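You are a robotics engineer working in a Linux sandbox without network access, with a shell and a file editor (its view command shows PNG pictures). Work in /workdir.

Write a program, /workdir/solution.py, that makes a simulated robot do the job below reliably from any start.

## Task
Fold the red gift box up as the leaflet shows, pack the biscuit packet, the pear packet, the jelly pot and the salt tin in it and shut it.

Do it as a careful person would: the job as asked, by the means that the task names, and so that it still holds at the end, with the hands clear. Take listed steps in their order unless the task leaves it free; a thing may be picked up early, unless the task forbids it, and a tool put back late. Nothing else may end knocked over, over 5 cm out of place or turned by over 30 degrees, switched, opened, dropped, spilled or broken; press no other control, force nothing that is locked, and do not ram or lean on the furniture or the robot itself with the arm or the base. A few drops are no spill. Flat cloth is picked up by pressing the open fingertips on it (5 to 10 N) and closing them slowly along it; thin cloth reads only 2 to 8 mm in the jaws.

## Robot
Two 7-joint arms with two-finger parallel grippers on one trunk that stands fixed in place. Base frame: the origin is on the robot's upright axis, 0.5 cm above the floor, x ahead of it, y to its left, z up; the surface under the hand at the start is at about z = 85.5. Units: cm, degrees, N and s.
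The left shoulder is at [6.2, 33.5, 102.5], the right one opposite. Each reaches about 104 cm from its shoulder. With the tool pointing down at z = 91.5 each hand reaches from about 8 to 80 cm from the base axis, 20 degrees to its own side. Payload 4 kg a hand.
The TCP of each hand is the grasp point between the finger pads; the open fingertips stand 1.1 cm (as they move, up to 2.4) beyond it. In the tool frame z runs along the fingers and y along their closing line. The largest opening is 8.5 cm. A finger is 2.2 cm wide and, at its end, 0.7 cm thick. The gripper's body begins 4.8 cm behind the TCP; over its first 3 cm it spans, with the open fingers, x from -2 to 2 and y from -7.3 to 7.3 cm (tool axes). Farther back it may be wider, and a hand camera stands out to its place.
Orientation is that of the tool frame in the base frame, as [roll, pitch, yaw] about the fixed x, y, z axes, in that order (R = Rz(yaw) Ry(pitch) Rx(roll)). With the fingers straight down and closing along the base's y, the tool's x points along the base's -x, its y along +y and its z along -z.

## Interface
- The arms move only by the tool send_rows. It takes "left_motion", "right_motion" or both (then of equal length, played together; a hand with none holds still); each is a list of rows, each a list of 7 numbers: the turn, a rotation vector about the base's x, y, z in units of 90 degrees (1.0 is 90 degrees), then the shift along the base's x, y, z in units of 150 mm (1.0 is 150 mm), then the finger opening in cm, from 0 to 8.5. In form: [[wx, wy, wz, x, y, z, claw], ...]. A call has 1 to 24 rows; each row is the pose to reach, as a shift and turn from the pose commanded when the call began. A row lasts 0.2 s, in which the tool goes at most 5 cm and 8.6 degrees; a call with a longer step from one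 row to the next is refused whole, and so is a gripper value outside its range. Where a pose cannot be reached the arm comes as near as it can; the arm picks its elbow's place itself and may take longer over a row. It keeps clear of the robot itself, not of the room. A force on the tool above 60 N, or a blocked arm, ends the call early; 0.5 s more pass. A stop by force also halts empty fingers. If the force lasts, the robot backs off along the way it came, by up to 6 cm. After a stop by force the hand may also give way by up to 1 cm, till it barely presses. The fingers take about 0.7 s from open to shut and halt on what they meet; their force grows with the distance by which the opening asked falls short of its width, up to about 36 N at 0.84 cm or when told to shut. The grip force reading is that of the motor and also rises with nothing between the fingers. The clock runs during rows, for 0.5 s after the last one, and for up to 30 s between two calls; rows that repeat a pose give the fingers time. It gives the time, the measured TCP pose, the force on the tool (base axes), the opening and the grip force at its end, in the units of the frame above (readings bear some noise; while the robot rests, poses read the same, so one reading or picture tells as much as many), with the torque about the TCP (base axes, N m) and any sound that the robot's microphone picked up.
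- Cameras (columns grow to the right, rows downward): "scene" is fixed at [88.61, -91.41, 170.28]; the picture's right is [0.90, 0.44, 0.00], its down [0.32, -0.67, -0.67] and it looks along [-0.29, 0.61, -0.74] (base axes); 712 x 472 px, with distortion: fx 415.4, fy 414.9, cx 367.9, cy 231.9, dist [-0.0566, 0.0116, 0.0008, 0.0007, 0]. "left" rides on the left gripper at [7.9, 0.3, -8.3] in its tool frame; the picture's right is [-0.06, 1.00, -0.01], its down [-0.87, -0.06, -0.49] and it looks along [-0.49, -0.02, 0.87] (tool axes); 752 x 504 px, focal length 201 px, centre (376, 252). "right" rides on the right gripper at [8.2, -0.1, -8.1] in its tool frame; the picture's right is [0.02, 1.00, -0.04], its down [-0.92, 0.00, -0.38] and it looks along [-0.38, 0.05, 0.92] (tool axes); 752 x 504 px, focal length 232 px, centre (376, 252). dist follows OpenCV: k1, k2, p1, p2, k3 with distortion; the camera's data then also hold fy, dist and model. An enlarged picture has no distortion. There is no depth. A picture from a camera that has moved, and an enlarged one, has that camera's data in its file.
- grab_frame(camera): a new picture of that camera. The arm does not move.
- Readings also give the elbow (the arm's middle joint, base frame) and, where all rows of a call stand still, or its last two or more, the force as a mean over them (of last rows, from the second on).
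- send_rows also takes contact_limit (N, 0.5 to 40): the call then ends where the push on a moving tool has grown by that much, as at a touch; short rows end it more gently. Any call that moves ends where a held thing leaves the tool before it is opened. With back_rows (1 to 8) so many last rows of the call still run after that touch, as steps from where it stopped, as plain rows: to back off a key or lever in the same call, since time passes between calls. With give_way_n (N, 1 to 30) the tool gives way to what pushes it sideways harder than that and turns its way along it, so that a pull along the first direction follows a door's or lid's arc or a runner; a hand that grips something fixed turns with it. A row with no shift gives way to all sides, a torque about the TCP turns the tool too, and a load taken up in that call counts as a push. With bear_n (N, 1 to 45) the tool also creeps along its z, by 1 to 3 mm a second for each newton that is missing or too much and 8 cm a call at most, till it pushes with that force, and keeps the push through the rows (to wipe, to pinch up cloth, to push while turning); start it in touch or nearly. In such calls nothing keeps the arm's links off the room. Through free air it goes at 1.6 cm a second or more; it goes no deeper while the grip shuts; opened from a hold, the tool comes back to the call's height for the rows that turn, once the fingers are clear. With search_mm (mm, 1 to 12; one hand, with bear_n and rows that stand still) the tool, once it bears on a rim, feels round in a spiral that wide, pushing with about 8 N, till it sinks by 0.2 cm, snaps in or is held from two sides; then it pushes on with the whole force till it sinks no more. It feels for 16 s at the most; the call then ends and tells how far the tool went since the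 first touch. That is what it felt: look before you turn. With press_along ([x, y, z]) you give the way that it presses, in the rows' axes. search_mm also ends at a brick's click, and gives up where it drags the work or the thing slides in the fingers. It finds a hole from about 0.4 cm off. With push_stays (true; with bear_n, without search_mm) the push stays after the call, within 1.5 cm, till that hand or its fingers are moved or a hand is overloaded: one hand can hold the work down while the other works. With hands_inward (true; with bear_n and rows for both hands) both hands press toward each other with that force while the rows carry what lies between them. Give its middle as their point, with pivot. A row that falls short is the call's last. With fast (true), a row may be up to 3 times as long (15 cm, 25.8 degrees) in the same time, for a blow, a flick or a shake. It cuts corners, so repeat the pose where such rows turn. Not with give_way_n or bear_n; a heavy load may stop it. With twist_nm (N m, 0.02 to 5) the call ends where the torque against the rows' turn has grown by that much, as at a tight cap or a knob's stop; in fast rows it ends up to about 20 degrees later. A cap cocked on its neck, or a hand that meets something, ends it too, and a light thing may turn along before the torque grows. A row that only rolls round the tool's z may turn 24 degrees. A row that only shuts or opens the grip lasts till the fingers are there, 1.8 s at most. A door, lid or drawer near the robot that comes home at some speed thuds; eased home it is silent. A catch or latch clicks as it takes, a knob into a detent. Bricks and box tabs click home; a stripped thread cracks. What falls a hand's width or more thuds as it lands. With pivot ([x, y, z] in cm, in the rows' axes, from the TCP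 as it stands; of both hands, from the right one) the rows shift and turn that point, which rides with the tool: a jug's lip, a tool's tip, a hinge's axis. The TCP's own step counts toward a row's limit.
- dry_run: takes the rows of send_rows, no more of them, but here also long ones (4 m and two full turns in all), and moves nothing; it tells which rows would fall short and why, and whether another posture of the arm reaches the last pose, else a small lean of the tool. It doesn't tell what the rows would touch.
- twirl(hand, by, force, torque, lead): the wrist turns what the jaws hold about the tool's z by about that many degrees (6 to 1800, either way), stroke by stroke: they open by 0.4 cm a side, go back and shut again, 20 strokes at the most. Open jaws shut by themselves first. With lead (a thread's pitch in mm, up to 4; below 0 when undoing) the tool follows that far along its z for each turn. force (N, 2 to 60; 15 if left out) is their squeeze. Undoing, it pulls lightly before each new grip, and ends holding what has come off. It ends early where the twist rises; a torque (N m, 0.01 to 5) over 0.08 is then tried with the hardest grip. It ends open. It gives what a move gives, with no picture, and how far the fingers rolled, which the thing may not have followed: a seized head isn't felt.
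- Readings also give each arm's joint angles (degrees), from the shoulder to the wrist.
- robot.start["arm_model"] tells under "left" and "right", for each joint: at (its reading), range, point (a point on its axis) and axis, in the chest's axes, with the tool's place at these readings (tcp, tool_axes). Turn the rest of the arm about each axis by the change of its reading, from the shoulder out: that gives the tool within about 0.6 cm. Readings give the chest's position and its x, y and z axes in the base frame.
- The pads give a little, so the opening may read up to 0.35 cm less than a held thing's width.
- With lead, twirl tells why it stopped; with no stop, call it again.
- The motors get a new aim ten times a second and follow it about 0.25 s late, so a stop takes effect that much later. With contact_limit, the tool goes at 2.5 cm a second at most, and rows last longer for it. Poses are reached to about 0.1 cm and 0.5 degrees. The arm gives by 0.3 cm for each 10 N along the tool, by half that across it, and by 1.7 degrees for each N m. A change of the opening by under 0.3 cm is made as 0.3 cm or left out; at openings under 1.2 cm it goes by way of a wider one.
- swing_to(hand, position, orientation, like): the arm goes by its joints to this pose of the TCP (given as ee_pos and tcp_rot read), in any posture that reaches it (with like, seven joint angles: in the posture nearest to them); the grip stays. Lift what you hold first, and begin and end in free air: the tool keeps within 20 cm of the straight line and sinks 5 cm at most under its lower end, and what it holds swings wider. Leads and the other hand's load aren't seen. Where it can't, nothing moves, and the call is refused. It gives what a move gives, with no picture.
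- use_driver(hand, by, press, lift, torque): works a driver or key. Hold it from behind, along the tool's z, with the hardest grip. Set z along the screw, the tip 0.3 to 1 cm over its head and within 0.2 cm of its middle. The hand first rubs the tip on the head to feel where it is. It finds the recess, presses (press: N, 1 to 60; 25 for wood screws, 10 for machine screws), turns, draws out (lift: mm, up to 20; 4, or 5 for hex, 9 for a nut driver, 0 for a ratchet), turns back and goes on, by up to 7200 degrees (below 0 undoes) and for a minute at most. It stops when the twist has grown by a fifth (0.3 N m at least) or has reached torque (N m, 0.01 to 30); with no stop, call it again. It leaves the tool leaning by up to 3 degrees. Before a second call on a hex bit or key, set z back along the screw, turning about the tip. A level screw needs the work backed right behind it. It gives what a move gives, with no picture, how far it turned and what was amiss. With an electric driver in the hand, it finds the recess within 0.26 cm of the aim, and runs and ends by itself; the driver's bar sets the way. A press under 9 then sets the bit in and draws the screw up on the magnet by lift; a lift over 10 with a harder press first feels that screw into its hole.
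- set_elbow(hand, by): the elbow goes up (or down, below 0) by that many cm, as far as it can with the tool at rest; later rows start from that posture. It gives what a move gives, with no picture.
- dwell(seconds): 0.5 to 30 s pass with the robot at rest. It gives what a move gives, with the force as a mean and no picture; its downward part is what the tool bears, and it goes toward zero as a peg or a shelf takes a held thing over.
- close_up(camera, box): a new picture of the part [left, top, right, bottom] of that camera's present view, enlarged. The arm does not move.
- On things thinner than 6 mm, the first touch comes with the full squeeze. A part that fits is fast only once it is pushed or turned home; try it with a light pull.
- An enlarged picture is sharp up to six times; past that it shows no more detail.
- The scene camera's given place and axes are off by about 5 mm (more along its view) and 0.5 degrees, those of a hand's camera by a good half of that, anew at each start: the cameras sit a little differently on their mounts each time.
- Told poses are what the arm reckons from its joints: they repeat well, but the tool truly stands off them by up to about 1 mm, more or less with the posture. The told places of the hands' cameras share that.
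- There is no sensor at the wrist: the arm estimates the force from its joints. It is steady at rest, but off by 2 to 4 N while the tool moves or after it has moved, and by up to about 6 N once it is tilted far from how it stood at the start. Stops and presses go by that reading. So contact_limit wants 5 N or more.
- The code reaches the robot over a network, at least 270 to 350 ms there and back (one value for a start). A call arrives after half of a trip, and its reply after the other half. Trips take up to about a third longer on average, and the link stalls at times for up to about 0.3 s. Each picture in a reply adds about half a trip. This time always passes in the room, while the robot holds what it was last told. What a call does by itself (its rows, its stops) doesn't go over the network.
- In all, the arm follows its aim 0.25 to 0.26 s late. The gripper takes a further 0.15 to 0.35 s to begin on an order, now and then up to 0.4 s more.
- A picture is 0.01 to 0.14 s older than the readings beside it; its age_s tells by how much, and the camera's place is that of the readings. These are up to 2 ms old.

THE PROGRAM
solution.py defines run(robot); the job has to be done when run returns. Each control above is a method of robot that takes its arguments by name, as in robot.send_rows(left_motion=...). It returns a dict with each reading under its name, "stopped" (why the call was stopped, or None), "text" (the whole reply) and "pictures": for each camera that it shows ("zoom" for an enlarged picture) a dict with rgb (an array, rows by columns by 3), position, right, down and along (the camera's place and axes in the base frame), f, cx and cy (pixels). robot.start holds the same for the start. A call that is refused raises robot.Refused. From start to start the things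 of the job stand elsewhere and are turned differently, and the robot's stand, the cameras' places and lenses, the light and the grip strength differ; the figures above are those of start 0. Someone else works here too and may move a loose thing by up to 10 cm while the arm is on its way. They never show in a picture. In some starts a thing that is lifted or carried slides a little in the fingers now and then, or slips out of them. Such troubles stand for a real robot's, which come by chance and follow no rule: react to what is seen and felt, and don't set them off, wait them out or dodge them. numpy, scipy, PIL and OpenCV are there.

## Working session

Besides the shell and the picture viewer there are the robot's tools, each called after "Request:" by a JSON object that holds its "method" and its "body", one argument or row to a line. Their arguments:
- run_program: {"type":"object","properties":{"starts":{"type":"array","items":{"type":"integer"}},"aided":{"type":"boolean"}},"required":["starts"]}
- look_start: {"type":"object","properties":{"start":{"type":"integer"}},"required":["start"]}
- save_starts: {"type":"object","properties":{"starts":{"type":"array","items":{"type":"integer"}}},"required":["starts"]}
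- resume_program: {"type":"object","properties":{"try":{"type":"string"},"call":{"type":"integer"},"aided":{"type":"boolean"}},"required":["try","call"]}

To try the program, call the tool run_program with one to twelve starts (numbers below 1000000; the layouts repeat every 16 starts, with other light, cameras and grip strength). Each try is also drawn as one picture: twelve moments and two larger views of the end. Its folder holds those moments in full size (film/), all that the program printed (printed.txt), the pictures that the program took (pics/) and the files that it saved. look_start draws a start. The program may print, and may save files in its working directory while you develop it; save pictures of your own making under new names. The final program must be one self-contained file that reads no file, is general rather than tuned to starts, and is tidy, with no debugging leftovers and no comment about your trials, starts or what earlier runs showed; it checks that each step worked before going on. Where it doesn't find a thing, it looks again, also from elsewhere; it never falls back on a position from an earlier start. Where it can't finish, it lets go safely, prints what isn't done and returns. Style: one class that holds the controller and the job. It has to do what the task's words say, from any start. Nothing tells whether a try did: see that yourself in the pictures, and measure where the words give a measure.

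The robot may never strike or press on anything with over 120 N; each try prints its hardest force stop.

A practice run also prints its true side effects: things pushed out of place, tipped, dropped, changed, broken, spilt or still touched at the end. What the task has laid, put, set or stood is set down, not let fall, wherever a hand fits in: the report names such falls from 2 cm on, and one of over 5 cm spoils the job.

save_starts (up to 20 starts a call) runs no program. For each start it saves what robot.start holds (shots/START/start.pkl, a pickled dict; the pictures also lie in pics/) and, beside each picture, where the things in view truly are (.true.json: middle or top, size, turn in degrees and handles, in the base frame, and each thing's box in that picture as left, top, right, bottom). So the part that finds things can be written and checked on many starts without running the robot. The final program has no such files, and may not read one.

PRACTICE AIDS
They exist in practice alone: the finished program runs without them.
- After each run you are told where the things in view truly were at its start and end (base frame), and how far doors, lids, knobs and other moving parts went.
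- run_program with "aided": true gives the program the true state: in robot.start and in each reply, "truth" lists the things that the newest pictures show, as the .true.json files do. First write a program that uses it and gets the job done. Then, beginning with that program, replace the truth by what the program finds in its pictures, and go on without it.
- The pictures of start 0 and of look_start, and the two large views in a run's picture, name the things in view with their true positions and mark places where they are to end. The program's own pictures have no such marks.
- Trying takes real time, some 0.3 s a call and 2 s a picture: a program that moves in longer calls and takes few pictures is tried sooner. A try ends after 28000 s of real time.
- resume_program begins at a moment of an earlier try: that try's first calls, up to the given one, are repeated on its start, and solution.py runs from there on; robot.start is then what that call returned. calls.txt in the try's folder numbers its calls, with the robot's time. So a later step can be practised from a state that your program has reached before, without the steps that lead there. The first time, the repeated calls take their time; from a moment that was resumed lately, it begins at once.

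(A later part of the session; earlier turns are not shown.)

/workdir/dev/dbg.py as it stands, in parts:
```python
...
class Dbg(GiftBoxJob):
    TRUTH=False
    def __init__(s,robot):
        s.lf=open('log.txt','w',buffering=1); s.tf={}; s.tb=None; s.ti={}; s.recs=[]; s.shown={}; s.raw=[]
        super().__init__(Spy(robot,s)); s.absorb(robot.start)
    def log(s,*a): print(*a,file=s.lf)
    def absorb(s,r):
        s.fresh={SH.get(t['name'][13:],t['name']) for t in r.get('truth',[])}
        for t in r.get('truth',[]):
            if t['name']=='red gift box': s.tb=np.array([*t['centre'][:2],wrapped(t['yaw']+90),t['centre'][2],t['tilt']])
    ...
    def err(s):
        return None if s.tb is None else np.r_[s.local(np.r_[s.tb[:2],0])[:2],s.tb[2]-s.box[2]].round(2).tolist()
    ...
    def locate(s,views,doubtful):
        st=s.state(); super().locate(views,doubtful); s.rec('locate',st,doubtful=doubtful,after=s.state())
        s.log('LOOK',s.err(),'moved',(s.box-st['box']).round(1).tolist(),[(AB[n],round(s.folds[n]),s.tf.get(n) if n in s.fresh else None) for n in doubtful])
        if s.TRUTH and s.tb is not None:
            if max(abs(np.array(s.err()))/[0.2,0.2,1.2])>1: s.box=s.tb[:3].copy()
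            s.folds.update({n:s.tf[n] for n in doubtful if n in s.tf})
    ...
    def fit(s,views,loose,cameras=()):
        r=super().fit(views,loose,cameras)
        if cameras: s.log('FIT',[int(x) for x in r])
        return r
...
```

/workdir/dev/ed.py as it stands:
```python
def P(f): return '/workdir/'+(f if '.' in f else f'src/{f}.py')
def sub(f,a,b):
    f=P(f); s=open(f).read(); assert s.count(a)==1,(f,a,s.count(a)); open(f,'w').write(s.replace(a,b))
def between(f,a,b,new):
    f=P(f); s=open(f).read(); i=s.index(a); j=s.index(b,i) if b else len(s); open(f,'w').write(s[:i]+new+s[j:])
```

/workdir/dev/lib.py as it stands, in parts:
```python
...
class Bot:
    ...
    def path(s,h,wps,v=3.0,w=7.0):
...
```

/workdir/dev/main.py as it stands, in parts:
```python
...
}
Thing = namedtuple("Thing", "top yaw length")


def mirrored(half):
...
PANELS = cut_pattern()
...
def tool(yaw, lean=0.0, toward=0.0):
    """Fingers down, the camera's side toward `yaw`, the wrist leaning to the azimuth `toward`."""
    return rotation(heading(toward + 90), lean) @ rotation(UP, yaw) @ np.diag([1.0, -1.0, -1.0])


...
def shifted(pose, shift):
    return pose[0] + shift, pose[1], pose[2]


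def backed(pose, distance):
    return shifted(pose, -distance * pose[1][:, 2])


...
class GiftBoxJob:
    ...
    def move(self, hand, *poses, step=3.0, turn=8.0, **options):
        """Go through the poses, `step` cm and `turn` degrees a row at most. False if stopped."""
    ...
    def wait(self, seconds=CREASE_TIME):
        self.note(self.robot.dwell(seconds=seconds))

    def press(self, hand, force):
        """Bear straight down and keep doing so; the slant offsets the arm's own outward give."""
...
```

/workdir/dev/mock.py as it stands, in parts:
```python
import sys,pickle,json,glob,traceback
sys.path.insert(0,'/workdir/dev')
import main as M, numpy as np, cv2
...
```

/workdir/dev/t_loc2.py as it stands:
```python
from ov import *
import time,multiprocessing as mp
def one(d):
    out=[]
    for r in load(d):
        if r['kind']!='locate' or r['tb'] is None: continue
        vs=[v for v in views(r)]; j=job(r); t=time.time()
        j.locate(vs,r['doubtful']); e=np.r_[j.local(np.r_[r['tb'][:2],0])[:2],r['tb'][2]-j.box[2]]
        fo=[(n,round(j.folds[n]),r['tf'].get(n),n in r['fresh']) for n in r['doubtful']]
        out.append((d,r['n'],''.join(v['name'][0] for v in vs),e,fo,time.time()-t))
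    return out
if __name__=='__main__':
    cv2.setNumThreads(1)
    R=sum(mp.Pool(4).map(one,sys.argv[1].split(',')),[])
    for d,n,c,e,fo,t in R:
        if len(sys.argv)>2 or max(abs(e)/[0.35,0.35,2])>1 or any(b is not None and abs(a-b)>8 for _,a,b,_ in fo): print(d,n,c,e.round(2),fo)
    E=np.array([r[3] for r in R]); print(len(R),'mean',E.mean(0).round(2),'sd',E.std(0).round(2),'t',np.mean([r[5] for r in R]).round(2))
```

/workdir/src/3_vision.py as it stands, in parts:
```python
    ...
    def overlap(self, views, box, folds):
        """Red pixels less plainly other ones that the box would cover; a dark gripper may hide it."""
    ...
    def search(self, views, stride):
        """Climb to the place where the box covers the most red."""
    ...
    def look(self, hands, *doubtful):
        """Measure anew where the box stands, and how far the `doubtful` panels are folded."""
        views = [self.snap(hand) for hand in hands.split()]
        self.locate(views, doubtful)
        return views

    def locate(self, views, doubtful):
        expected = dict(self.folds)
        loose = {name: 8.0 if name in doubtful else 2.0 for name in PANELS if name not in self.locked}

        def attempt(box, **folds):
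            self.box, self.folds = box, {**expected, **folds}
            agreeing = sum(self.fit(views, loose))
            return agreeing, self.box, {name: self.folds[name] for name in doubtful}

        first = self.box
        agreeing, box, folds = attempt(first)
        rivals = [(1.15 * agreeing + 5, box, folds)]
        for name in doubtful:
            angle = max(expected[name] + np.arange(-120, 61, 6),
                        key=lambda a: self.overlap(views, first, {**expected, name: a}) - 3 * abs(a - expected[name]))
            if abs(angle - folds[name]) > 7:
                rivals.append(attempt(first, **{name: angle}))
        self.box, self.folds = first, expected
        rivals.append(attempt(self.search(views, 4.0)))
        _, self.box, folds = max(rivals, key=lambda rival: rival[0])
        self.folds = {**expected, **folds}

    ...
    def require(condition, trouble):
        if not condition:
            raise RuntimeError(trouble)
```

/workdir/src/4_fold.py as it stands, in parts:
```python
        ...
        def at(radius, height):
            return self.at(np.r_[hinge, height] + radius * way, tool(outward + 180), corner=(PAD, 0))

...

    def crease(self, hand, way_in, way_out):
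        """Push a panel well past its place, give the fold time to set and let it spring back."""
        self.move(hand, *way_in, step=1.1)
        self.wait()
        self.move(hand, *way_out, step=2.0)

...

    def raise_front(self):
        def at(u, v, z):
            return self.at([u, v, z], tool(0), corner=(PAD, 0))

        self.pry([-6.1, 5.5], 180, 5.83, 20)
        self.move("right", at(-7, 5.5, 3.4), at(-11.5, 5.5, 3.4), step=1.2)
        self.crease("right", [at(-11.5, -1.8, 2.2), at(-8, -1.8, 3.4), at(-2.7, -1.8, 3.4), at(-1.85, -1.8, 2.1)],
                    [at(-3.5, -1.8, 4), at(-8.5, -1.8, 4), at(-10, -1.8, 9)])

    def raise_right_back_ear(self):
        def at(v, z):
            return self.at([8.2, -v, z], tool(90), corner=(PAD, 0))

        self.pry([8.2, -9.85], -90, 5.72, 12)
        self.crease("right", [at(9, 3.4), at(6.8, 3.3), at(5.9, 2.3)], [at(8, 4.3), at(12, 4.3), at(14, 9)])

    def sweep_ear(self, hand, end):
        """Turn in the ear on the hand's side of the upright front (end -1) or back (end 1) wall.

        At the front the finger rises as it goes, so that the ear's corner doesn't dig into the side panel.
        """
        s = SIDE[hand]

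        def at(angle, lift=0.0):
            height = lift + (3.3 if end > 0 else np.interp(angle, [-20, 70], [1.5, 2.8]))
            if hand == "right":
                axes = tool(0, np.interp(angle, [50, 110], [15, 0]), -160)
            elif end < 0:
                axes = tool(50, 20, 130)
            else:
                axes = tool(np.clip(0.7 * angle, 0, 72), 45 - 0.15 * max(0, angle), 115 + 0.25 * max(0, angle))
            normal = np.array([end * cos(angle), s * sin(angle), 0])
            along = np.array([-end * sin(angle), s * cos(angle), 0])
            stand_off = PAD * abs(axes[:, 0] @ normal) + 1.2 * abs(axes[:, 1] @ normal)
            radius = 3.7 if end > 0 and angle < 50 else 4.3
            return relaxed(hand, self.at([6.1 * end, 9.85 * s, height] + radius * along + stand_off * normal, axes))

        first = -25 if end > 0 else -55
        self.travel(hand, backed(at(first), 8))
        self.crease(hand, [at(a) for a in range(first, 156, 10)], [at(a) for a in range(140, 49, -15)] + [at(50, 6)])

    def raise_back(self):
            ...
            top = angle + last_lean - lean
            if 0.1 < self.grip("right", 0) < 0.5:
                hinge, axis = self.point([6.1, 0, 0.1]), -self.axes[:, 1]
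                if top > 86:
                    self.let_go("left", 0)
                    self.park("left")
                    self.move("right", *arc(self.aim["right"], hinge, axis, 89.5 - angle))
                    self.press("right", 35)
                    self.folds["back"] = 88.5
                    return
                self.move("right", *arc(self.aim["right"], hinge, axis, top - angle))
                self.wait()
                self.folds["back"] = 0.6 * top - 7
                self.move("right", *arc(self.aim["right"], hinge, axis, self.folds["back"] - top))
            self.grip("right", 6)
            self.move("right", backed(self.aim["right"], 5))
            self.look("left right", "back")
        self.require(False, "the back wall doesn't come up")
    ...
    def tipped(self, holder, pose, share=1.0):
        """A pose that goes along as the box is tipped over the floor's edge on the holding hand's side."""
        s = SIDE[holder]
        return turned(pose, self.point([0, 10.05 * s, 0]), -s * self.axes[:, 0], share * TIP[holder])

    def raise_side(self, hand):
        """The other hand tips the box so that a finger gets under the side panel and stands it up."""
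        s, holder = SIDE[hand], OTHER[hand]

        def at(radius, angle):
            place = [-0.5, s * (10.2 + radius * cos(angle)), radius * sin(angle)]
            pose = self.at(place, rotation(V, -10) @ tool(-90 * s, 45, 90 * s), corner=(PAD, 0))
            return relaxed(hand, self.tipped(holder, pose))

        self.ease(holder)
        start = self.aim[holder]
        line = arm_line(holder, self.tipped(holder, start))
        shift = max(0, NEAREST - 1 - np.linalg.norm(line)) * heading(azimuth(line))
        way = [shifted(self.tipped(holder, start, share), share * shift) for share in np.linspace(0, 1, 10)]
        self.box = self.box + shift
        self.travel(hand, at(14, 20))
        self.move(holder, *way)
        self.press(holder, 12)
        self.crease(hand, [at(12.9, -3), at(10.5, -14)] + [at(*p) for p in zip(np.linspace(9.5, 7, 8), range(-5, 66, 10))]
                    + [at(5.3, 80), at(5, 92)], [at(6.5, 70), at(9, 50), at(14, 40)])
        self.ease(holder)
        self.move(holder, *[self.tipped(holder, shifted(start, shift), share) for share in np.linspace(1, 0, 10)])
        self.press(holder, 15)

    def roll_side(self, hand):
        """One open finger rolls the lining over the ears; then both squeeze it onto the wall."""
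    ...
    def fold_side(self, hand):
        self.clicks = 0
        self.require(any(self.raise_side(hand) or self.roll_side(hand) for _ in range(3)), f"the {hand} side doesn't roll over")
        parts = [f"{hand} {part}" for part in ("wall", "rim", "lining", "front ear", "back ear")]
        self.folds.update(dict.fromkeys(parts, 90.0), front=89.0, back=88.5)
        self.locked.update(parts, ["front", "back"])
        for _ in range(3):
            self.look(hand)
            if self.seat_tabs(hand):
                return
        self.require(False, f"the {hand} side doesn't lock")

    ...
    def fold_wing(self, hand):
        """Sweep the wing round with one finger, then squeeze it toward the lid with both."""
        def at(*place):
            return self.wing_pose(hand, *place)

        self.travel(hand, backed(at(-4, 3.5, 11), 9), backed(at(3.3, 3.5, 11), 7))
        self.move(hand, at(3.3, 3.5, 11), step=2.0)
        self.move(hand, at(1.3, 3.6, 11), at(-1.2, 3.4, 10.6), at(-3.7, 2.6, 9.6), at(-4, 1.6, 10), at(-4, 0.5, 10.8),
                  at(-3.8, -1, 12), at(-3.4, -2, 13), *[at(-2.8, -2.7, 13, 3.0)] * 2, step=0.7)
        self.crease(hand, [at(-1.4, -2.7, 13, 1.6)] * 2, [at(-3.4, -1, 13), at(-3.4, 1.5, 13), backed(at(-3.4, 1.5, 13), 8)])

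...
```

View /workdir/pics/m.png

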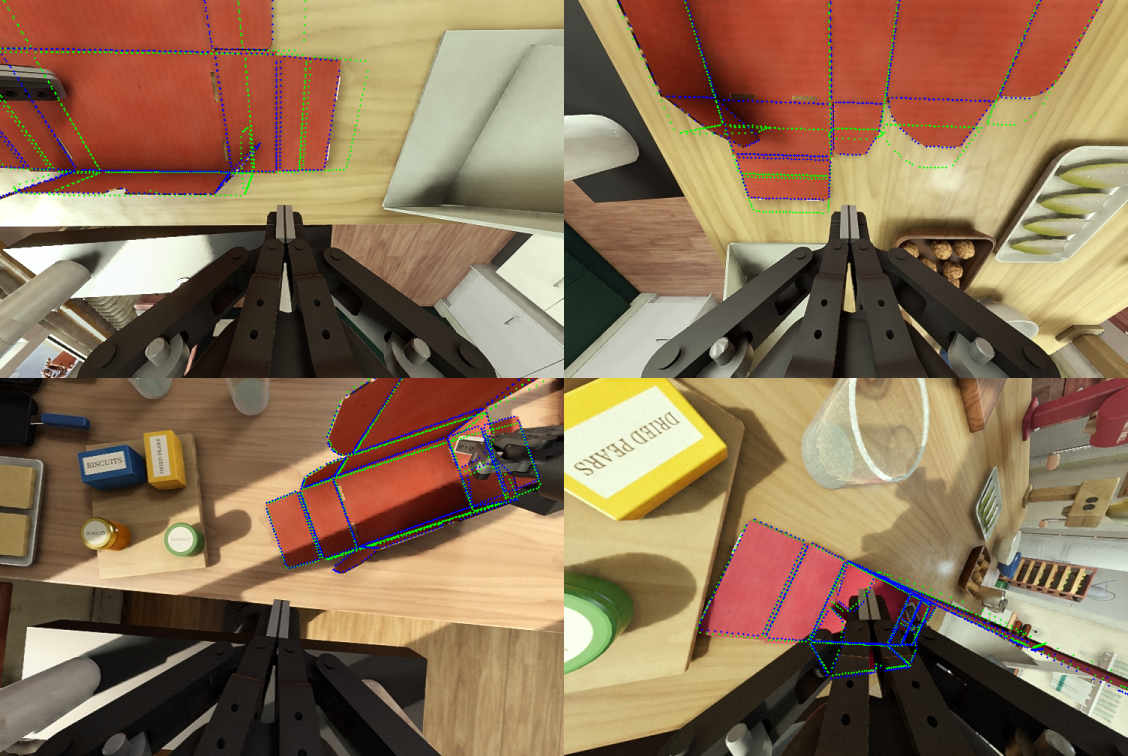

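```bash
cd /workdir && cat > /tmp/e.py <<'EOF'
import sys; sys.path.insert(0,'/workdir/dev')
from ed import *
f='3_vision'
sub(f,'''            agreeing = sum(self.fit(views, loose))
            return agreeing, self.box, {name: self.folds[name] for name in doubtful}
''','''            merit = (sum(self.fit(views, loose)) + 5) ** 0.25 * self.overlap(views, self.box, self.folds)
            return merit, self.box, {name: self.folds[name] for name in doubtful}
''')
sub(f,'''        agreeing, box, folds = attempt(first)
        rivals = [(1.15 * agreeing + 5, box, folds)]
''','''        merit, box, folds = attempt(first)
        rivals = [(1.05 * merit, box, folds)]
''')
f='4_fold'
between(f,'    def crease(self','    def raise_front','''    def crease(self, hand, way_in, way_out, limit=16):
        """Push a panel well past its place, give the fold time to set and let it spring back. False if it jams."""
        if not self.move(hand, *way_in, step=1.1, contact_limit=limit):
            self.move(hand, way_in[0], backed(way_in[0], 8), step=1.5)
            return False
        self.wait()
        return self.move(hand, *way_out, step=2.0)

    def fold_until(self, hand, panel, least, action, tries=4):
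        """Repeat an action till it goes through and the camera sees the panel folded far enough."""
        for _ in range(tries):
            through = action()
            self.folds[panel] = 90.0
            self.look(hand, panel)
            if through and self.folds[panel] >= least:
                self.folds[panel] = 90.0
                return
        self.require(False, f"the {panel} panel doesn't stay folded")

''')
sub(f,'''        self.crease("right", [at(-11.5, -1.8, 2.2), at(-8, -1.8, 3.4), at(-2.7, -1.8, 3.4), at(-1.85, -1.8, 2.1)],
                    [at(-3.5, -1.8, 4), at(-8.5, -1.8, 4), at(-10, -1.8, 9)])''','''        self.move("right", at(-11.5, -1.8, 2.2))
        return self.crease("right", [at(-8, -1.8, 3.4), at(-2.7, -1.8, 3.4), at(-1.85, -1.8, 2.1)],
                           [at(-3.5, -1.8, 4), at(-8.5, -1.8, 4), at(-10, -1.8, 9)], 30)''')
sub(f,'''        self.crease("right", [at(9, 3.4)''','''        return self.crease("right", [at(9, 3.4)''')
sub(f,'''        self.crease(hand, [at(a) for a in range(first, 156, 10)], [at(a) for a in range(140, 49, -15)] + [at(50, 6)])''','''        self.move(hand, at(first), step=1.5)
        return self.crease(hand, [at(a) for a in range(first + 10, 156, 10)], [at(a) for a in range(140, 49, -15)] + [at(50, 6)])''')
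sub(f,'self.folds["back"] = 88.5\n','self.folds["back"] = 91.5\n')
sub(f,'''        self.crease(hand, [at(12.9, -3), at(10.5, -14)] + [at(*p) for p in zip(np.linspace(9.5, 7, 8), range(-5, 66, 10))]
                    + [at(5.3, 80), at(5, 92)], [at(6.5, 70), at(9, 50), at(14, 40)])
''','''        self.move(hand, at(12.9, -3), at(10.5, -14), step=1.1)
        way = [*zip(np.linspace(9.5, 7, 8), range(-5, 66, 10)), (5.3, 80), (5, 92)]
        raised = self.crease(hand, [at(*place) for place in way], [at(6.5, 70), at(9, 50), at(14, 40)])
''')
sub(f,'''        way = [shifted(self.tipped(holder, start, share), share * shift) for share in np.linspace(0, 1, 10)]
''','''        tipping = [shifted(self.tipped(holder, start, share), share * shift) for share in np.linspace(0, 1, 10)]
''')
sub(f,'self.move(holder, *way)','self.move(holder, *tipping)')
sub(f,'''        self.press(holder, 15)
''','''        self.press(holder, 15)
        return raised
''')
sub(f,'self.raise_side(hand) or self.roll_side(hand)','self.raise_side(hand) and self.roll_side(hand)')
sub(f,'''        self.crease(hand, [at(-1.4, -2.7, 13, 1.6)] * 2, [at(-3.4, -1, 13), at(-3.4, 1.5, 13), backed(at(-3.4, 1.5, 13), 8)])''','''        self.move(hand, *[at(-1.4, -2.7, 13, 1.6)] * 2, step=1.1)
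        self.wait()
        return self.move(hand, at(-3.4, -1, 13), at(-3.4, 1.5, 13), backed(at(-3.4, 1.5, 13), 8), step=2.0)''')
sub('dev/dbg.py','''        s.log('LOOK',s.err()''','''        fresh=s.fresh
        if s.SCENE and s.tb is not None: s.robot.grab_frame(camera='scene'); s.raw=[]; s.fresh|=fresh
        s.log('LOOK',s.err()''')
sub('dev/dbg.py','TRUTH=False','TRUTH=False; SCENE=True')
EOF
python3 /tmp/e.py; ./build; cd dev; OMP_NUM_THREADS=1 python3 t_loc2.py 045_start32,045_start34,045_start35,045_start36,045_start39,045_start42,045_start43,045_start46,040,042 | grep -v "left wall"; python3 chk.py 2>&1 | tail -30
```

```text
The box is folded, packed and shut.
The box is folded, packed and shut.
The box is folded, packed and shut.
The box is folded, packed and shut.
The box is folded, packed and shut.
The box is folded, packed and shut.
The box is folded, packed and shut.
The box is folded, packed and shut.
The box is folded, packed and shut.
The box is folded, packed and shut.
The box is folded, packed and shut.
The box is folded, packed and shut.
The box is folded, packed and shut.
The box is folded, packed and shut.
0 t759 
1 t771 r:sweep_ear(j4) r:park(swing)
2 t765 r:sweep_ear(j4) r:let_go(j3)
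3 t766 r:sweep_ear(j4) r:raise_side(j7) r:park(swing)
4 t782 
5 t760 
6 t762 
7 t777 
8 t762 
9 t761 
10 t764 
11 t775 r:let_go(j3) r:park(j3,swing)
12 t759 r:raise_back(j6,ERR=0.4)
13 t777 r:park(swing,j3) r:let_go(j3)
14 t767 
15 t799 multiprocessing.pool.RemoteTraceback: 
"""
Traceback (most recent call last):
  File "/workdir/dev/t_loc2.py", line 9, in one
    fo=[(n,round(j.folds[n]),r['tf'].get(n),n in r['fresh']) for n in r['doubtful']]
                                                 ~^^^^^^^^^
KeyError: 'fresh'
"""

The above exception was the direct cause of the following exception:

Traceback (most recent call last):
  File "/workdir/dev/t_loc2.py", line 14, in <module>
    R=sum(mp.Pool(4).map(one,sys.argv[1].split(',')),[])
          ~~~~~~~~~~~~~~^^^^^^^^^^^^^^^^^^^^^^^^^^^^
KeyError: 'fresh'
```

```bash
cd /workdir && cat > /tmp/e.py <<'EOF'
import sys; sys.path.insert(0,'/workdir/dev')
from ed import *
f='4_fold'
sub(f,'tool(0, np.interp(angle, [50, 110], [15, 0]), -160)','tool(0)')
sub(f,'[1.5, 2.8]','[1.8, 3.0]')
sub('dev/t_loc2.py',"r['fresh']","r.get('fresh',())")
EOF
python3 /tmp/e.py; ./build; cd dev; OMP_NUM_THREADS=1 python3 t_loc2.py 045_start32,045_start34,045_start35,045_start36,045_start39,045_start42,045_start43,045_start46,040,042 | grep -v "left wall"; python3 chk.py 2>&1 | grep -v "The box" | tr '\n' ';'; KIN=0 python3 chk.py 2>&1 | grep -v "The box" | cut -c1-200
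```

```text
045_start32 40 r [ 0.25  0.06 -0.52] [('right front ear', 90, 67.0, True)]
045_start34 49 r [ 0.01 -0.03 -0.17] [('right front ear', 90, 43.6, True)]
045_start34 59 r [ 0.16  0.05 -0.52] [('right back ear', 89, 0.1, True)]
045_start35 72 l [0.45 0.06 0.75] [('back', 89, 91.8, True)]
045_start35 109 l [ 0.5   0.48 -1.1 ] []
045_start36 160 l [ 0.27 -0.44  0.18] []
045_start39 97 l [ 0.17 -0.07  0.05] [('left back ear', 90, 101.8, True)]
045_start39 137 l [ 0.15  0.87 -0.03] []
045_start42 72 l [0.51 0.1  0.97] [('back', 89, 91.8, True)]
045_start42 111 l [ 0.41  0.31 -0.02] []
045_start43 72 l [0.62 0.03 1.55] [('back', 90, 91.8, True)]
045_start46 110 l [ -0.81   3.16 -28.11] []
040 96 l [0.08 0.01 0.7 ] [('left back ear', 89, 97.3, False)]
040 157 r [-0.02 -0.17 -0.86] [('right wall', 50, 90.4, False)]
042 145 r [ 0.01 -0.13 -0.61] [('right wall', 50, 89.7, False)]
042 207 l [ 0.08 -0.19  0.52] [('lid', -3, 0.8, True), ('tuck', 16, 0.5, True)]
153 mean [0.09 0.05 0.04] sd [0.36 0.43 3.27] t 0.41
0 t758 ;1 t769 r:park(swing);2 t764 r:let_go(j3) r:park(j3);3 t768 r:park(swing);4 t782 ;5 t767 r:park(swing);6 t761 ;7 t776 ;8 t763 ;9 t761 ;10 t763 ;11 t775 r:let_go(j3) r:park(j3,swing);12 t758 r:raise_back(j6,ERR=0.4);13 t774 r:park(swing,j3) r:let_go(j3);14 t766 ;15 t798 ;0 t758 [[0,12,0],[0,2,0]] r:raise_front hand -0.9; l:roll_side item -0.7; l:raise_side item -0.6
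1 t769 [[2,2,0],[1,11,10],[1,11,15],[3,7,15]] r:raise_front hand -0.9; l:sweep_ear glass -1.4; l:roll_side glass -1.2; l:fold_wing glass -0.6
2 t764 [[1,0,0],[1,11,0],[0,12,0],[0,12,-5],[1,2,-35]] r:raise_front hand -0.9; l:fold_wing glass -0.6; l:carry glass -1.3
3 t768 [[3,2,0],[2,11,10],[0,11,40],[0,10,25]] r:raise_front hand -0.6; l:sweep_ear glass -1.1; l:raise_side glass 0.2; l:roll_side glass 0.1; l:fold_wing glass 0.2
4 t782 [[0,12,0],[0,12,-5],[1,11,20],[-3,11,-20]] r:raise_front hand -0.9; r:raise_side leaf -1.3
5 t767 [[0,12,0],[0,12,-5],[1,0,-35]] r:raise_front hand -0.9
6 t761 [[0,12,0],[0,4,-5]] r:raise_front hand -0.9
7 t776 [[0,12,0],[-2,3,-5]] r:raise_front hand -0.9; l:sweep_ear glass -1.3; l:fold_wing glass -1.0
8 t763 [[0,12,0],[2,11,0],[2,9,-5]] r:raise_front hand -0.9
9 t761 [[0,12,0],[1,4,0]] r:raise_front hand -0.9
10 t763 [[2,11,0],[0,12,0],[0,11,40],[-1,8,30]] r:raise_front hand -0.6; l:sweep_ear glass -0.1; l:raise_side glass -1.4; l:roll_side glass 0.0; l:fold_wing glass -1.0
11 t775 [[0,12,0],[0,11,-10],[3,11,-5],[5,9,-40]] r:raise_front hand -0.9
12 t758 [[0,12,0],[3,4,0]] r:raise_front hand -0.9
13 t774 [[0,12,0],[1,11,20],[-3,6,-5]] r:raise_front hand -0.9
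14 t766 [[0,12,0],[-1,9,40],[-3,11,-20]] l:sweep_ear glass 0.2; l:roll_side glass -0.7; l:fold_wing glass -1.4; l:carry glass -0.9
15 t798 [[0,12,0],[0,12,-5],[-2,6,-30]] r:raise_front hand -0.9
```

```bash
cd /workdir && cat > /tmp/e.py <<'EOF'
import sys; sys.path.insert(0,'/workdir/dev')
from ed import *
f='3_vision'
between(f,'    def locate(','    def spot_blank','''    def locate(self, views, doubtful):
        """Fit from what is expected. A fit from elsewhere wins if it matches more outline and covers more red."""
        first, expected = self.box, dict(self.folds)
        loose = {name: 8.0 if name in doubtful else 2.0 for name in PANELS if name not in self.locked}
        starts = [(first, {}), (self.search(views, 4.0), {})]
        for name in doubtful:
            angle = max(expected[name] + np.arange(-120, 61, 6),
                        key=lambda a: self.overlap(views, first, {**expected, name: a}) - 3 * abs(a - expected[name]))
            starts.append((first, {name: angle}))
        best = None
        for box, folds in starts:
            self.box, self.folds = box, {**expected, **folds}
            agreeing, red = sum(self.fit(views, loose)), self.overlap(views, self.box, self.folds)
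            if best is None or (agreeing > best[0] + 5 and red > 1.005 * best[1]):
                best = agreeing, red, self.box, {**expected, **{name: self.folds[name] for name in doubtful}}
        self.box, self.folds = best[2:]

''')
EOF
python3 /tmp/e.py; ./build; cd dev; OMP_NUM_THREADS=1 python3 t_loc2.py 045_start32,045_start34,045_start35,045_start36,045_start39,045_start42,045_start43,045_start46,040,042,044_start30,044_start20 | grep -v "left wall"
```

```text
045_start32 40 r [ 0.25  0.06 -0.52] [('right front ear', 90, 67.0, True)]
045_start32 51 r [ 0.75  0.93 -1.92] [('right back ear', 85, 78.4, True)]
045_start34 49 r [ 0.01 -0.03 -0.17] [('right front ear', 90, 43.6, True)]
045_start34 59 r [ 0.16  0.05 -0.52] [('right back ear', 89, 0.1, True)]
045_start35 72 l [0.45 0.06 0.75] [('back', 89, 91.8, True)]
045_start35 109 l [ 0.5   0.48 -1.1 ] []
045_start36 160 l [ 0.27 -0.44  0.18] []
045_start39 97 l [ 0.17 -0.07  0.05] [('left back ear', 90, 101.8, True)]
045_start39 137 l [ 0.15  0.87 -0.03] []
045_start42 72 l [0.51 0.1  0.97] [('back', 89, 91.8, True)]
045_start42 111 l [ 0.41  0.31 -0.02] []
045_start43 72 l [0.62 0.03 1.55] [('back', 90, 91.8, True)]
045_start46 110 l [ 0.43 -0.63  0.63] []
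040 96 l [0.08 0.01 0.7 ] [('left back ear', 89, 97.3, False)]
040 157 r [-0.02 -0.17 -0.86] [('right wall', 50, 90.4, False)]
042 145 r [ 0.01 -0.13 -0.61] [('right wall', 50, 89.7, False)]
042 207 l [ 0.08 -0.19  0.52] [('lid', -3, 0.8, True), ('tuck', 16, 0.5, True)]
044_start20 119 l [-0.08 -0.02  0.52] [('left back ear', 90, 101.5, True)]
180 mean [0.09 0.01 0.18] sd [0.34 0.55 2.18] t 0.57
```

```bash
cd /workdir && cat > /tmp/e.py <<'EOF'
import sys; sys.path.insert(0,'/workdir/dev')
from ed import *
f='3_vision'
between(f,'    def locate(','    def spot_blank','''    def locate(self, views, doubtful):
        """Fit from what is expected. A fit from elsewhere wins if it matches more outline and covers more red."""
        expected, elsewhere = dict(self.folds), self.search(views, 4.0)
        loose = {name: 8.0 if name in doubtful else 2.0 for name in PANELS if name not in self.locked}

        def attempt(best, box, folds):
            self.box, self.folds = box, dict(folds)
            agreeing, red = sum(self.fit(views, loose)), self.overlap(views, self.box, self.folds)
            if best and (agreeing < best.agreeing + 5 or red < 1.005 * best.red):
                return best
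            return Fit(agreeing, red, self.box, {**expected, **{name: self.folds[name] for name in doubtful}})

        best = attempt(attempt(None, self.box, expected), elsewhere, expected)
        for name in doubtful:
            trials = [{**best.folds, name: angle} for angle in expected[name] + np.arange(-120, 61, 6)]
            best = attempt(best, best.box, max(
                trials, key=lambda folds: self.overlap(views, best.box, folds) - 3 * abs(folds[name] - expected[name])))
        self.box, self.folds = best.box, best.folds

''')
sub('1_head','Thing = namedtuple("Thing", "top yaw length")\n','Thing = namedtuple("Thing", "top yaw length")\nFit = namedtuple("Fit", "agreeing red box folds")\n')
EOF
python3 /tmp/e.py; ./build; cd dev; OMP_NUM_THREADS=1 python3 t_loc2.py 045_start32,045_start34,042 | grep -v "left wall"; cd ..; ./res 045_start32 34 '
j.fold_until("right", "right front ear", 70, lambda: j.sweep_ear("right", -1))
j.fold_until("right", "right back ear", 70, j.raise_right_back_ear)
j.let_go("left", 0)
j.pin([-1, 4.1], 80, 20)
j.raise_back()
j.look("left", "back")
j.fold_until("left", "left front ear", 70, lambda: j.sweep_ear("left", -1))
j.travel("left", relaxed("left", j.at([0, 19, 10], tool(0, 45, 115))))
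j.fold_until("left", "left back ear", 70, lambda: j.sweep_ear("left", 1))
j.folds["front"] = 86.0
j.push_wing_back()
j.fold_side("left")
'; ./build
```

```text
045_start32 40 r [ 0.25  0.06 -0.52] [('right front ear', 90, 67.0, True)]
045_start32 51 r [ 0.36  0.29 -0.73] [('right back ear', 80, 78.4, True)]
045_start34 49 r [ 0.01 -0.03 -0.17] [('right front ear', 90, 43.6, True)]
045_start34 59 r [ 0.17  0.04 -0.49] [('right back ear', 33, 0.1, True)]
042 145 r [ 0.01 -0.13 -0.61] [('right wall', 50, 89.7, False)]
042 207 l [ 0.08 -0.19  0.52] [('lid', -3, 0.8, True), ('tuck', 16, 0.5, True)]
51 mean [0.09 0.07 0.73] sd [0.52 0.21 3.69] t 0.41
```

Request:
{"method": "run_program", "body": {
  "starts": [32,42],
  "aided": true
}}

```text
start 32: the program ran to its end; ended at 324 s after 130 calls; force stops 0; side effects: none; picture: runs/047_start32/film.png
truly, at the start (base frame, cm): red gift box middle [51.0, -11.0, 85.6], turned -90.0 degrees; biscuit packet middle [57.9, 25.7, 88.0], turned 13.0 degrees; red gift box inside top [51.4, -11.0, 85.7], turned -90.0 degrees; pear packet middle [58.0, 16.9, 87.9], turned 37.0 degrees; jelly pot middle [49.5, 16.2, 88.5], turned 45.0 degrees; salt tin middle [47.8, 25.2, 88.0], turned 12.0 degrees; red gift box front wall middle [42.0, -11.0, 85.6], turned to 0.0 degrees (shut 90.0, open 0.0); serving board middle [55.1, 21.7, 86.1], turned -98.0 degrees; red gift box left front ear middle [42.2, 1.6, 85.6], turned to -0.0 degrees (shut 90.0, open 0.0); red gift box right front ear middle [42.1, -23.5, 85.6], turned to -0.0 degrees (shut 90.0, open 0.0); red gift box left inner wall middle [51.1, 8.2, 85.6], turned to 0.0 degrees (shut 90.0, open 0.0); red gift box left outer wall middle [51.1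, 2.0, 85.6], turned to 0.0 degrees (shut 90.0, open 0.0); red gift box right outer wall middle [50.9, -24.0, 85.6], turned to 0.0 degrees (shut 90.0, open 0.0); red gift box left wall top middle [51.1, 5.1, 85.6], turned to 0.0 degrees (shut 90.0, open 0.0); raclette cheese slice middle [50.0, 45.1, 86.3]; red gift box right wall top middle [50.9, -27.1, 85.6], turned to 0.0 degrees (shut 90.0, open 0.0)
truly, at the end (base frame, cm): red gift box middle [50.3, -11.1, 85.6], turned -89.0 degrees; biscuit packet middle [57.9, 25.7, 88.0], turned 13.0 degrees; red gift box inside top [50.7, -11.1, 85.7], turned -89.0 degrees; pear packet middle [58.0, 16.9, 87.9], turned 37.0 degrees; jelly pot middle [49.5, 16.2, 88.5], turned 45.0 degrees; salt tin middle [47.8, 25.2, 88.0], turned 12.0 degrees; red gift box right front ear middle [47.1, -21.1, 88.3], turned to 88.6 degrees (shut 90.0, open 0.0); red gift box right back ear middle [56.8, -20.8, 89.5], turned to 89.5 degrees (shut 90.0, open 0.0); red gift box right outer wall middle [50.5, -24.1, 85.6], turned to -0.0 degrees (shut 90.0, open 0.0); red gift box right wall top middle [50.6, -27.2, 85.6], turned to 0.2 degrees (shut 90.0, open 0.0); red gift box front wall middle [44.2, -11.2, 88.5], turned to 90.4 degrees (shut 90.0, open 0.0); red gift box right inner wall middle [50.7, -30.3, 85.6], turned to -0.0 degrees (shut 90.0, open 0.0); red gift box right lid wing middle [65.6, -22.2, 93.6], turned to 0.1 degrees (shut 90.0, open 0.0); red gift box back wall middle [58.5, -10.9, 87.5], turned to 41.6 degrees (shut 90.0, open 0.0); red gift box left lid wing middle [65.1, 0.7, 93.6], turned to -0.5 degrees (shut 90.0, open 0.0); red gift box lid middle [65.2, -10.8, 93.4], turned to -0.2 degrees (shut 90.0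, open 0.0)
truly, parts that move: red gift box front wall turns from 90 (shut) to 0 (open) degrees: 0 at the start, 0 to 153.3 on the way, 90.4 at the end; red gift box left front ear turns from 90 (shut) to 0 (open) degrees: -0 at the start, -42.5 to 152.7 on the way, 90.1 at the end; red gift box right front ear turns from 90 (shut) to 0 (open) degrees: -0 at the start, -42.5 to 150.5 on the way, 88.6 at the end; red gift box left inner wall turns from 90 (shut) to 0 (open) degrees: 0 at the start, 0 to 0.2 on the way, 0.2 at the end; red gift box left outer wall turns from 90 (shut) to 0 (open) degrees: 0 at the start, 0 to 0.2 on the way, -0 at the end; red gift box right outer wall turns from 90 (shut) to 0 (open) degrees: 0 at the start, 0 to 1.9 on the way, -0 at the end; red gift box left wall top turns from 90 (shut) to 0 (open) degrees: 0 at the start, 0 to 0.3 on the way, 0.3 at the end; red gift box right wall top turns from 90 (shut) to 0 (open) degrees: 0 at the start, 0 to 0.2 on the way, 0.2 at the end
Stopped: the left back ear panel doesn't stay folded. Not done: fold its walls, crease its lid, make room for packing, pack the biscuit packet, pack the pear packet, pack the jelly pot, pack the salt tin, shut the box.

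start 42: the program ran to its end; ended at 430 s after 184 calls; force stops 0; side effects: none; picture: runs/047_start42/film.png
truly, at the start (base frame, cm): red gift box middle [49.6, -19.5, 86.0], turned -122.0 degrees; biscuit packet middle [55.8, 22.8, 88.3], turned -122.0 degrees; red gift box inside top [50.0, -19.7, 86.1], turned -122.0 degrees; pear packet middle [52.1, 14.1, 88.3], turned 145.0 degrees; jelly pot middle [46.6, 22.7, 88.7], turned 173.0 degrees; salt tin middle [44.6, 16.8, 88.4], turned 17.0 degrees; serving board middle [49.5, 19.5, 86.5], turned -101.0 degrees; raclette cheese slice middle [45.5, 41.5, 86.7]; red gift box front wall middle [42.0, -14.8, 86.0], turned to 0.0 degrees (shut 90.0, open 0.0); cheese plate middle [49.3, 41.1, 86.3], turned 84.0 degrees; red gift box right front ear middle [35.5, -25.5, 86.0], turned to -0.0 degrees (shut 90.0, open 0.0); raclette cheese slice middle [53.1, 40.7, 86.7]; red gift box left front ear middle [48.7, -4.2, 86.0], turned to -0.0 degrees (shut 90.0, open 0.0); red gift box right outer wall middle [42.8, -30.5, 86.0], turned to 0.0 degrees (shut 90.0, open 0.0); red gift box right wall top middle [41.2, -33.2, 86.0], turned to 0.0 degrees (shut 90.0, open 0.0); red gift box left outer wall middle [56.5, -8.4, 86.0], turned to 0.0 degrees (shut 90.0, open 0.0)
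truly, at the end (base frame, cm): red gift box middle [50.3, -19.0, 89.2], turned -123.0 degrees; biscuit packet middle [55.8, 22.8, 88.3], turned -122.0 degrees; red gift box inside top [50.6, -19.2, 89.1], turned -123.0 degrees; pear packet middle [52.1, 14.1, 88.3], turned 145.0 degrees; red gift box right front ear middle [43.6, -26.5, 93.6], turned to 89.6 degrees (shut 90.0, open 0.0); red gift box right outer wall middle [43.2, -29.9, 89.3], turned to 2.2 degrees (shut 90.0, open 0.0); red gift box right wall top middle [41.5, -32.6, 89.5], turned to 1.1 degrees (shut 90.0, open 0.0); red gift box front wall middle [47.1, -17.0, 95.0], turned to 86.2 degrees (shut 90.0, open 0.0); red gift box right back ear middle [51.1, -31.5, 89.1], turned to 87.0 degrees (shut 90.0, open 0.0); red gift box right inner wall middle [39.9, -35.2, 89.6], turned to 0.7 degrees (shut 90.0, open 0.0); red gift box back wall middle [57.0, -23.4, 86.4], turned to 40.1 degrees (shut 90.0, open 0.0); red gift box left front ear middle [54.4, -9.9, 93.6], turned to 88.7 degrees (shut 90.0, open 0.0); red gift box left inner wall middle [59.6, -10.7, 94.4], turned to 71.2 degrees (shut 90.0, open 0.0); red gift box right lid wing middle [58.3, -37.9, 87.6], turned to -0.0 degrees (shut 90.0, open 0.0); red gift box left wall top middle [60.0, -8.3, 92.9], turned to 29.8 degrees (shut 90.0, open 0.0); red gift box lid middle [64.4, -28.3, 87.6], turned to -0.7 degrees (shut 90.0, open 0.0)
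truly, parts that move: red gift box front wall turns from 90 (shut) to 0 (open) degrees: 0 at the start, 0 to 153.3 on the way, 86.2 at the end; red gift box right front ear turns from 90 (shut) to 0 (open) degrees: -0 at the start, -42.4 to 152 on the way, 89.6 at the end; red gift box left front ear turns from 90 (shut) to 0 (open) degrees: -0 at the start, -42.4 to 152.5 on the way, 88.7 at the end; red gift box right outer wall turns from 90 (shut) to 0 (open) degrees: 0 at the start, 0 to 15.8 on the way, 2.2 at the end; red gift box right wall top turns from 90 (shut) to 0 (open) degrees: 0 at the start, 0 to 1.4 on the way, 1.1 at the end; red gift box left outer wall turns from 90 (shut) to 0 (open) degrees: 0 at the start, -1.4 to 90.7 on the way, 44.8 at the end; red gift box left wall top turns from 90 (shut) to 0 (open) degrees: 0 at the start, -11 to 58.1 on the way, 29.8 at the end; red gift box back wall turns from 90 (shut) to 0 (open) degrees: -0 at the start, -0 to 91.8 on the way, 40.1 at the end
Stopped: the left side doesn't lock. Not done: fold its walls, crease its lid, make room for packing, pack the biscuit packet, pack the pear packet, pack the jelly pot, pack the salt tin, shut the box.
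```

```bash
cd /workdir; ./lg 047_start32 36 42;  ./lg 047_start32 80 106; echo; ./lg 047_start42 90 135
```

```text
LOOK [-0.05, 0.03, -0.48] moved [0.3, -0.0, 0.7] [('FW', 90, 90.7)]
38 sweep_ear/travel r[-10.6,-11.0,9.7] F[0,0,1] g0.0 D45
39 sweep_ear r[-10.5,-10.9,1.8] F[0,1,2] g0.0 D41
40 sweep_ear/crease r[-2.9,-6.5,2.9] F[1,0,0] g0.0 D49 FW=85 RFE=150
42 sweep_ear/crease r[-3.8,-13.8,8.7] F[0,-1,-1] g0.0 D49 RFE=89
LOOK [-0.1, 0.11, -0.44] moved [-0.1, -0.0, -0.8] [('BW', 26, 26.9)]
82 raise_back/travel r[9.1,-9.9,8.0] F[0,0,2] g5.96 D70 LID=-2
83 raise_back r[7.2,-9.9,3.3] F[1,0,1] g5.96 D67
84 raise_back/grip r[7.0,-9.8,2.8] F[1,0,1] g0.18 D67
85 let_go/ease l[-1.1,3.9,0.8] F[1,0,7] g0.0 D49
86 raise_back/let_go l[-1.3,6.4,9.5] F[1,3,-1] g0.0 D51
87 park/travel l[-1.0,24.0,16.0] F[0,2,-1] g0.0 D49
88 raise_back r[4.2,-9.8,2.3] F[-1,1,2] g0.18 D31 BW=90
89 raise_back/press r[4.1,-9.8,2.2] F[-3,-1,27] g0.18 D30 RO=2 BW=92
LOOK [0.23, 0.06, 0.82] moved [-0.0, 0.1, -1.3] [('BW', 89, 91.8)]
92 sweep_ear/travel l[-12.1,13.5,9.3] F[0,1,-1] g0.0 D41 box[0.2,0.1,0.8]t0
93 sweep_ear l[-10.3,11.3,1.8] F[-2,2,0] g0.0 D40 box[0.2,0.1,0.8]t0
94 sweep_ear/crease l[-3.0,6.6,3.0] F[1,1,-1] g0.0 D48 LFE=153 box[0.2,0.1,0.8]t0
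96 sweep_ear/crease l[-3.6,13.6,8.7] F[0,2,-1] g0.0 D47 LFE=90 box[0.2,0.1,0.8]t0
LOOK [0.15, -0.08, 0.65] moved [0.1, 0.1, 0.2] [('LFE', 90, 90.2)]
99 travel l[-0.0,18.9,9.9] F[1,2,-3] g0.0 D39
100 travel l[0.0,18.9,9.9] F[1,3,-2] g0.0 D39
101 sweep_ear/travel l[6.3,17.8,9.0] F[0,2,-2] g0.0 D45
102 sweep_ear l[9.0,13.3,3.6] F[1,11,3] g0.0 D46 LW=-6
103 sweep_ear/crease l[1.8,10.2,3.4] F[1,1,-1] g0.0 D45 LBE=93 LW=1 box[0.3,-0.6,-0.4]t0 !STOP stopped in row 24 (left hand): the force on the tool changed by as muc
104 sweep_ear/crease l[5.7,18.2,8.9] F[1,2,-2] g0.0 D44 LW=-1 box[0.3,-0.6,-0.4]t0
LOOK [-0.07, -0.08, 0.03] moved [0.3, -0.5, -0.4] [('LBE', 90, None)]

90 sweep_ear l[8.8,13.5,3.6] F[-1,8,6] g0.0 D66
91 sweep_ear/crease l[1.7,8.6,3.3] F[1,0,2] g0.0 D57 LBE=120
92 sweep_ear/crease l[3.1,6.4,3.3] F[-2,0,0] g0.0 D60 LID=-3 LBE=152
94 sweep_ear/crease l[3.7,13.6,9.3] F[-1,-1,2] g0.0 D60 LBE=97
LOOK [-0.06, 0.05, -0.21] moved [0.2, -0.2, 0.8] [('LBE', 90, 96.3)]
97 push_wing_back/travel l[1.2,13.4,11.6] F[0,-1,1] g0.0 D56 LID=-1 LBE=95
98 push_wing_back l[8.3,12.9,11.5] F[-2,1,2] g0.0 D63 LID=-6 LW=-40
100 push_wing_back l[3.2,13.4,11.7] F[0,-1,2] g0.0 D58 LID=-1 LW=-19
101 raise_side/ease r[4.0,-9.9,2.1] F[0,0,1] g0.2 D33 BW=89 LBE=90 box[-0.1,0.0,-0.2]t2
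102 raise_side/travel l[-0.3,21.9,12.7] F[0,0,2] g0.0 D67 box[-0.2,-0.2,-0.2]t2
103 raise_side/travel l[-0.3,21.9,12.7] F[-1,0,2] g0.0 D67 box[-0.2,-0.2,-0.2]t2
104 raise_side r[4.1,-10.3,2.1] F[0,2,1] g0.2 D27 RO=13 box[-0.1,-0.3,-0.2]t15
105 raise_side/press r[4.0,-10.4,1.7] F[-1,0,10] g0.2 D26 RO=15 BW=91 box[-0.1,-0.3,-1.2]t15
106 raise_side l[-0.4,20.9,4.9] F[0,0,1] g0.0 D65 box[-0.1,-0.3,-1.2]t15
107 raise_side/crease l[-0.2,10.3,11.1] F[0,1,6] g0.0 D64 LFE=92 RO=12 LO=91 LT=-11 LBE=102 LI=-37 box[0.1,-0.7,-1.2]t12 !STOP stopped in row 21 (left hand): the force on
108 raise_side/crease l[-1.3,23.8,12.8] F[0,-1,0] g0.0 D67 RO=15 LT=1 LI=-15 box[-0.1,-0.5,-0.2]t15
109 raise_side/ease r[4.0,-10.4,1.8] F[1,0,1] g0.2 D27 box[-0.2,-0.5,-0.2]t15
110 raise_side r[4.0,-9.8,2.1] F[0,1,2] g0.2 D33 RO=4 BW=89 box[-0.0,0.2,-1.2]t2
111 raise_side/press r[3.9,-9.9,1.6] F[1,0,11] g0.2 D32 BW=92 box[0.0,0.1,-1.2]t1
112 raise_side/ease r[4.0,-9.9,1.9] F[1,0,2] g0.2 D32 box[0.0,0.1,-1.2]t1
113 raise_side/travel l[-0.3,21.9,12.4] F[-1,0,1] g0.0 D68 box[0.0,0.1,-1.2]t1
114 raise_side/travel l[-0.4,21.9,12.7] F[-1,-1,0] g0.0 D67 box[0.0,0.1,-1.2]t1
115 raise_side r[4.0,-10.3,1.9] F[0,0,1] g0.2 D26 RO=14 LO=44 RBE=87 box[0.2,-0.1,-2.2]t15
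116 raise_side/press r[3.9,-10.3,1.7] F[0,-1,11] g0.2 D26 RO=16 box[0.2,-0.1,-3.2]t16
117 raise_side l[-0.4,21.0,4.9] F[1,0,2] g0.0 D65 box[0.2,-0.1,-3.2]t16
118 raise_side/crease l[-0.4,9.3,9.7] F[-3,5,4] g0.0 D64 LO=90 LBE=91 LI=-13 box[0.2,-0.1,-3.2]t16
119 crease/wait LBE=92 box[0.2,-0.1,-3.2]t15
120 raise_side/crease l[-0.4,18.4,16.2] F[1,0,-1] g0.0 D68 LO=51 box[0.2,-0.1,-3.2]t16
121 raise_side/ease r[3.9,-10.3,1.7] F[0,0,1] g0.2 D26 box[0.2,-0.1,-3.2]t15
122 raise_side r[4.0,-9.8,1.8] F[0,1,0] g0.2 D32 RO=5 box[0.4,0.5,-4.2]t1
123 raise_side/press r[3.9,-9.8,1.7] F[1,0,15] g0.2 D32 RO=1 RBE=85 box[0.5,0.4,-4.2]t1
124 roll_side/travel l[1.2,22.4,7.9] F[0,-1,1] g4.16 D59 box[0.5,0.4,-4.2]t1
125 roll_side l[1.4,13.0,7.2] F[0,1,2] g4.16 D59 LO=90 LT=5 LBE=90 LI=-6 box[0.5,0.4,-4.2]t1
126 roll_side l[1.5,8.8,5.8] F[0,6,10] g4.48/3.4 D58 LFE=94 LT=53 LBE=99 LI=32 box[0.5,0.4,-4.2]t0
127 roll_side l[1.3,8.6,3.6] F[4,6,11] g4.68/5.5 D58 LBE=103 LI=81 box[0.3,0.3,-3.2]t0
128 roll_side l[1.2,8.9,3.2] F[0,4,13] g4.16/10.4 D57 LFE=92 LT=50 LBE=97 LI=102 box[0.3,0.3,-3.2]t0
129 roll_side l[1.2,9.2,3.2] F[1,4,12] g3.48/19.3 D57 LT=52 LBE=92 LI=117 box[0.3,0.3,-3.2]t0
130 roll_side l[1.2,9.3,3.2] F[0,1,10] g3.16/19.5 D57 LFE=90 LT=58 LBE=90 LI=120 box[0.3,0.3,-3.2]t0
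131 roll_side l[1.1,9.9,2.6] F[0,0,3] g1.12/2.1 D57 LT=52 box[0.2,0.2,-3.2]t0 !STOP stopped in row 2 (left hand): the held thing left the tool; the comman
132 roll_side l[1.0,10.1,2.4] F[-2,2,5] g0.68 D57 LT=54 RBE=87 LI=125 box[0.2,0.2,-2.2]t0
133 let_go/grip l[0.9,10.1,2.5] F[-1,-2,2] g2.48 D57 LT=48 LI=117 box[0.2,0.2,-2.2]t0
134 roll_side/let_go l[-0.5,9.9,11.9] F[1,-2,0] g2.44 D60 LFE=88 LO=52 LT=30 LI=72 box[0.2,0.3,-2.2]t0
```

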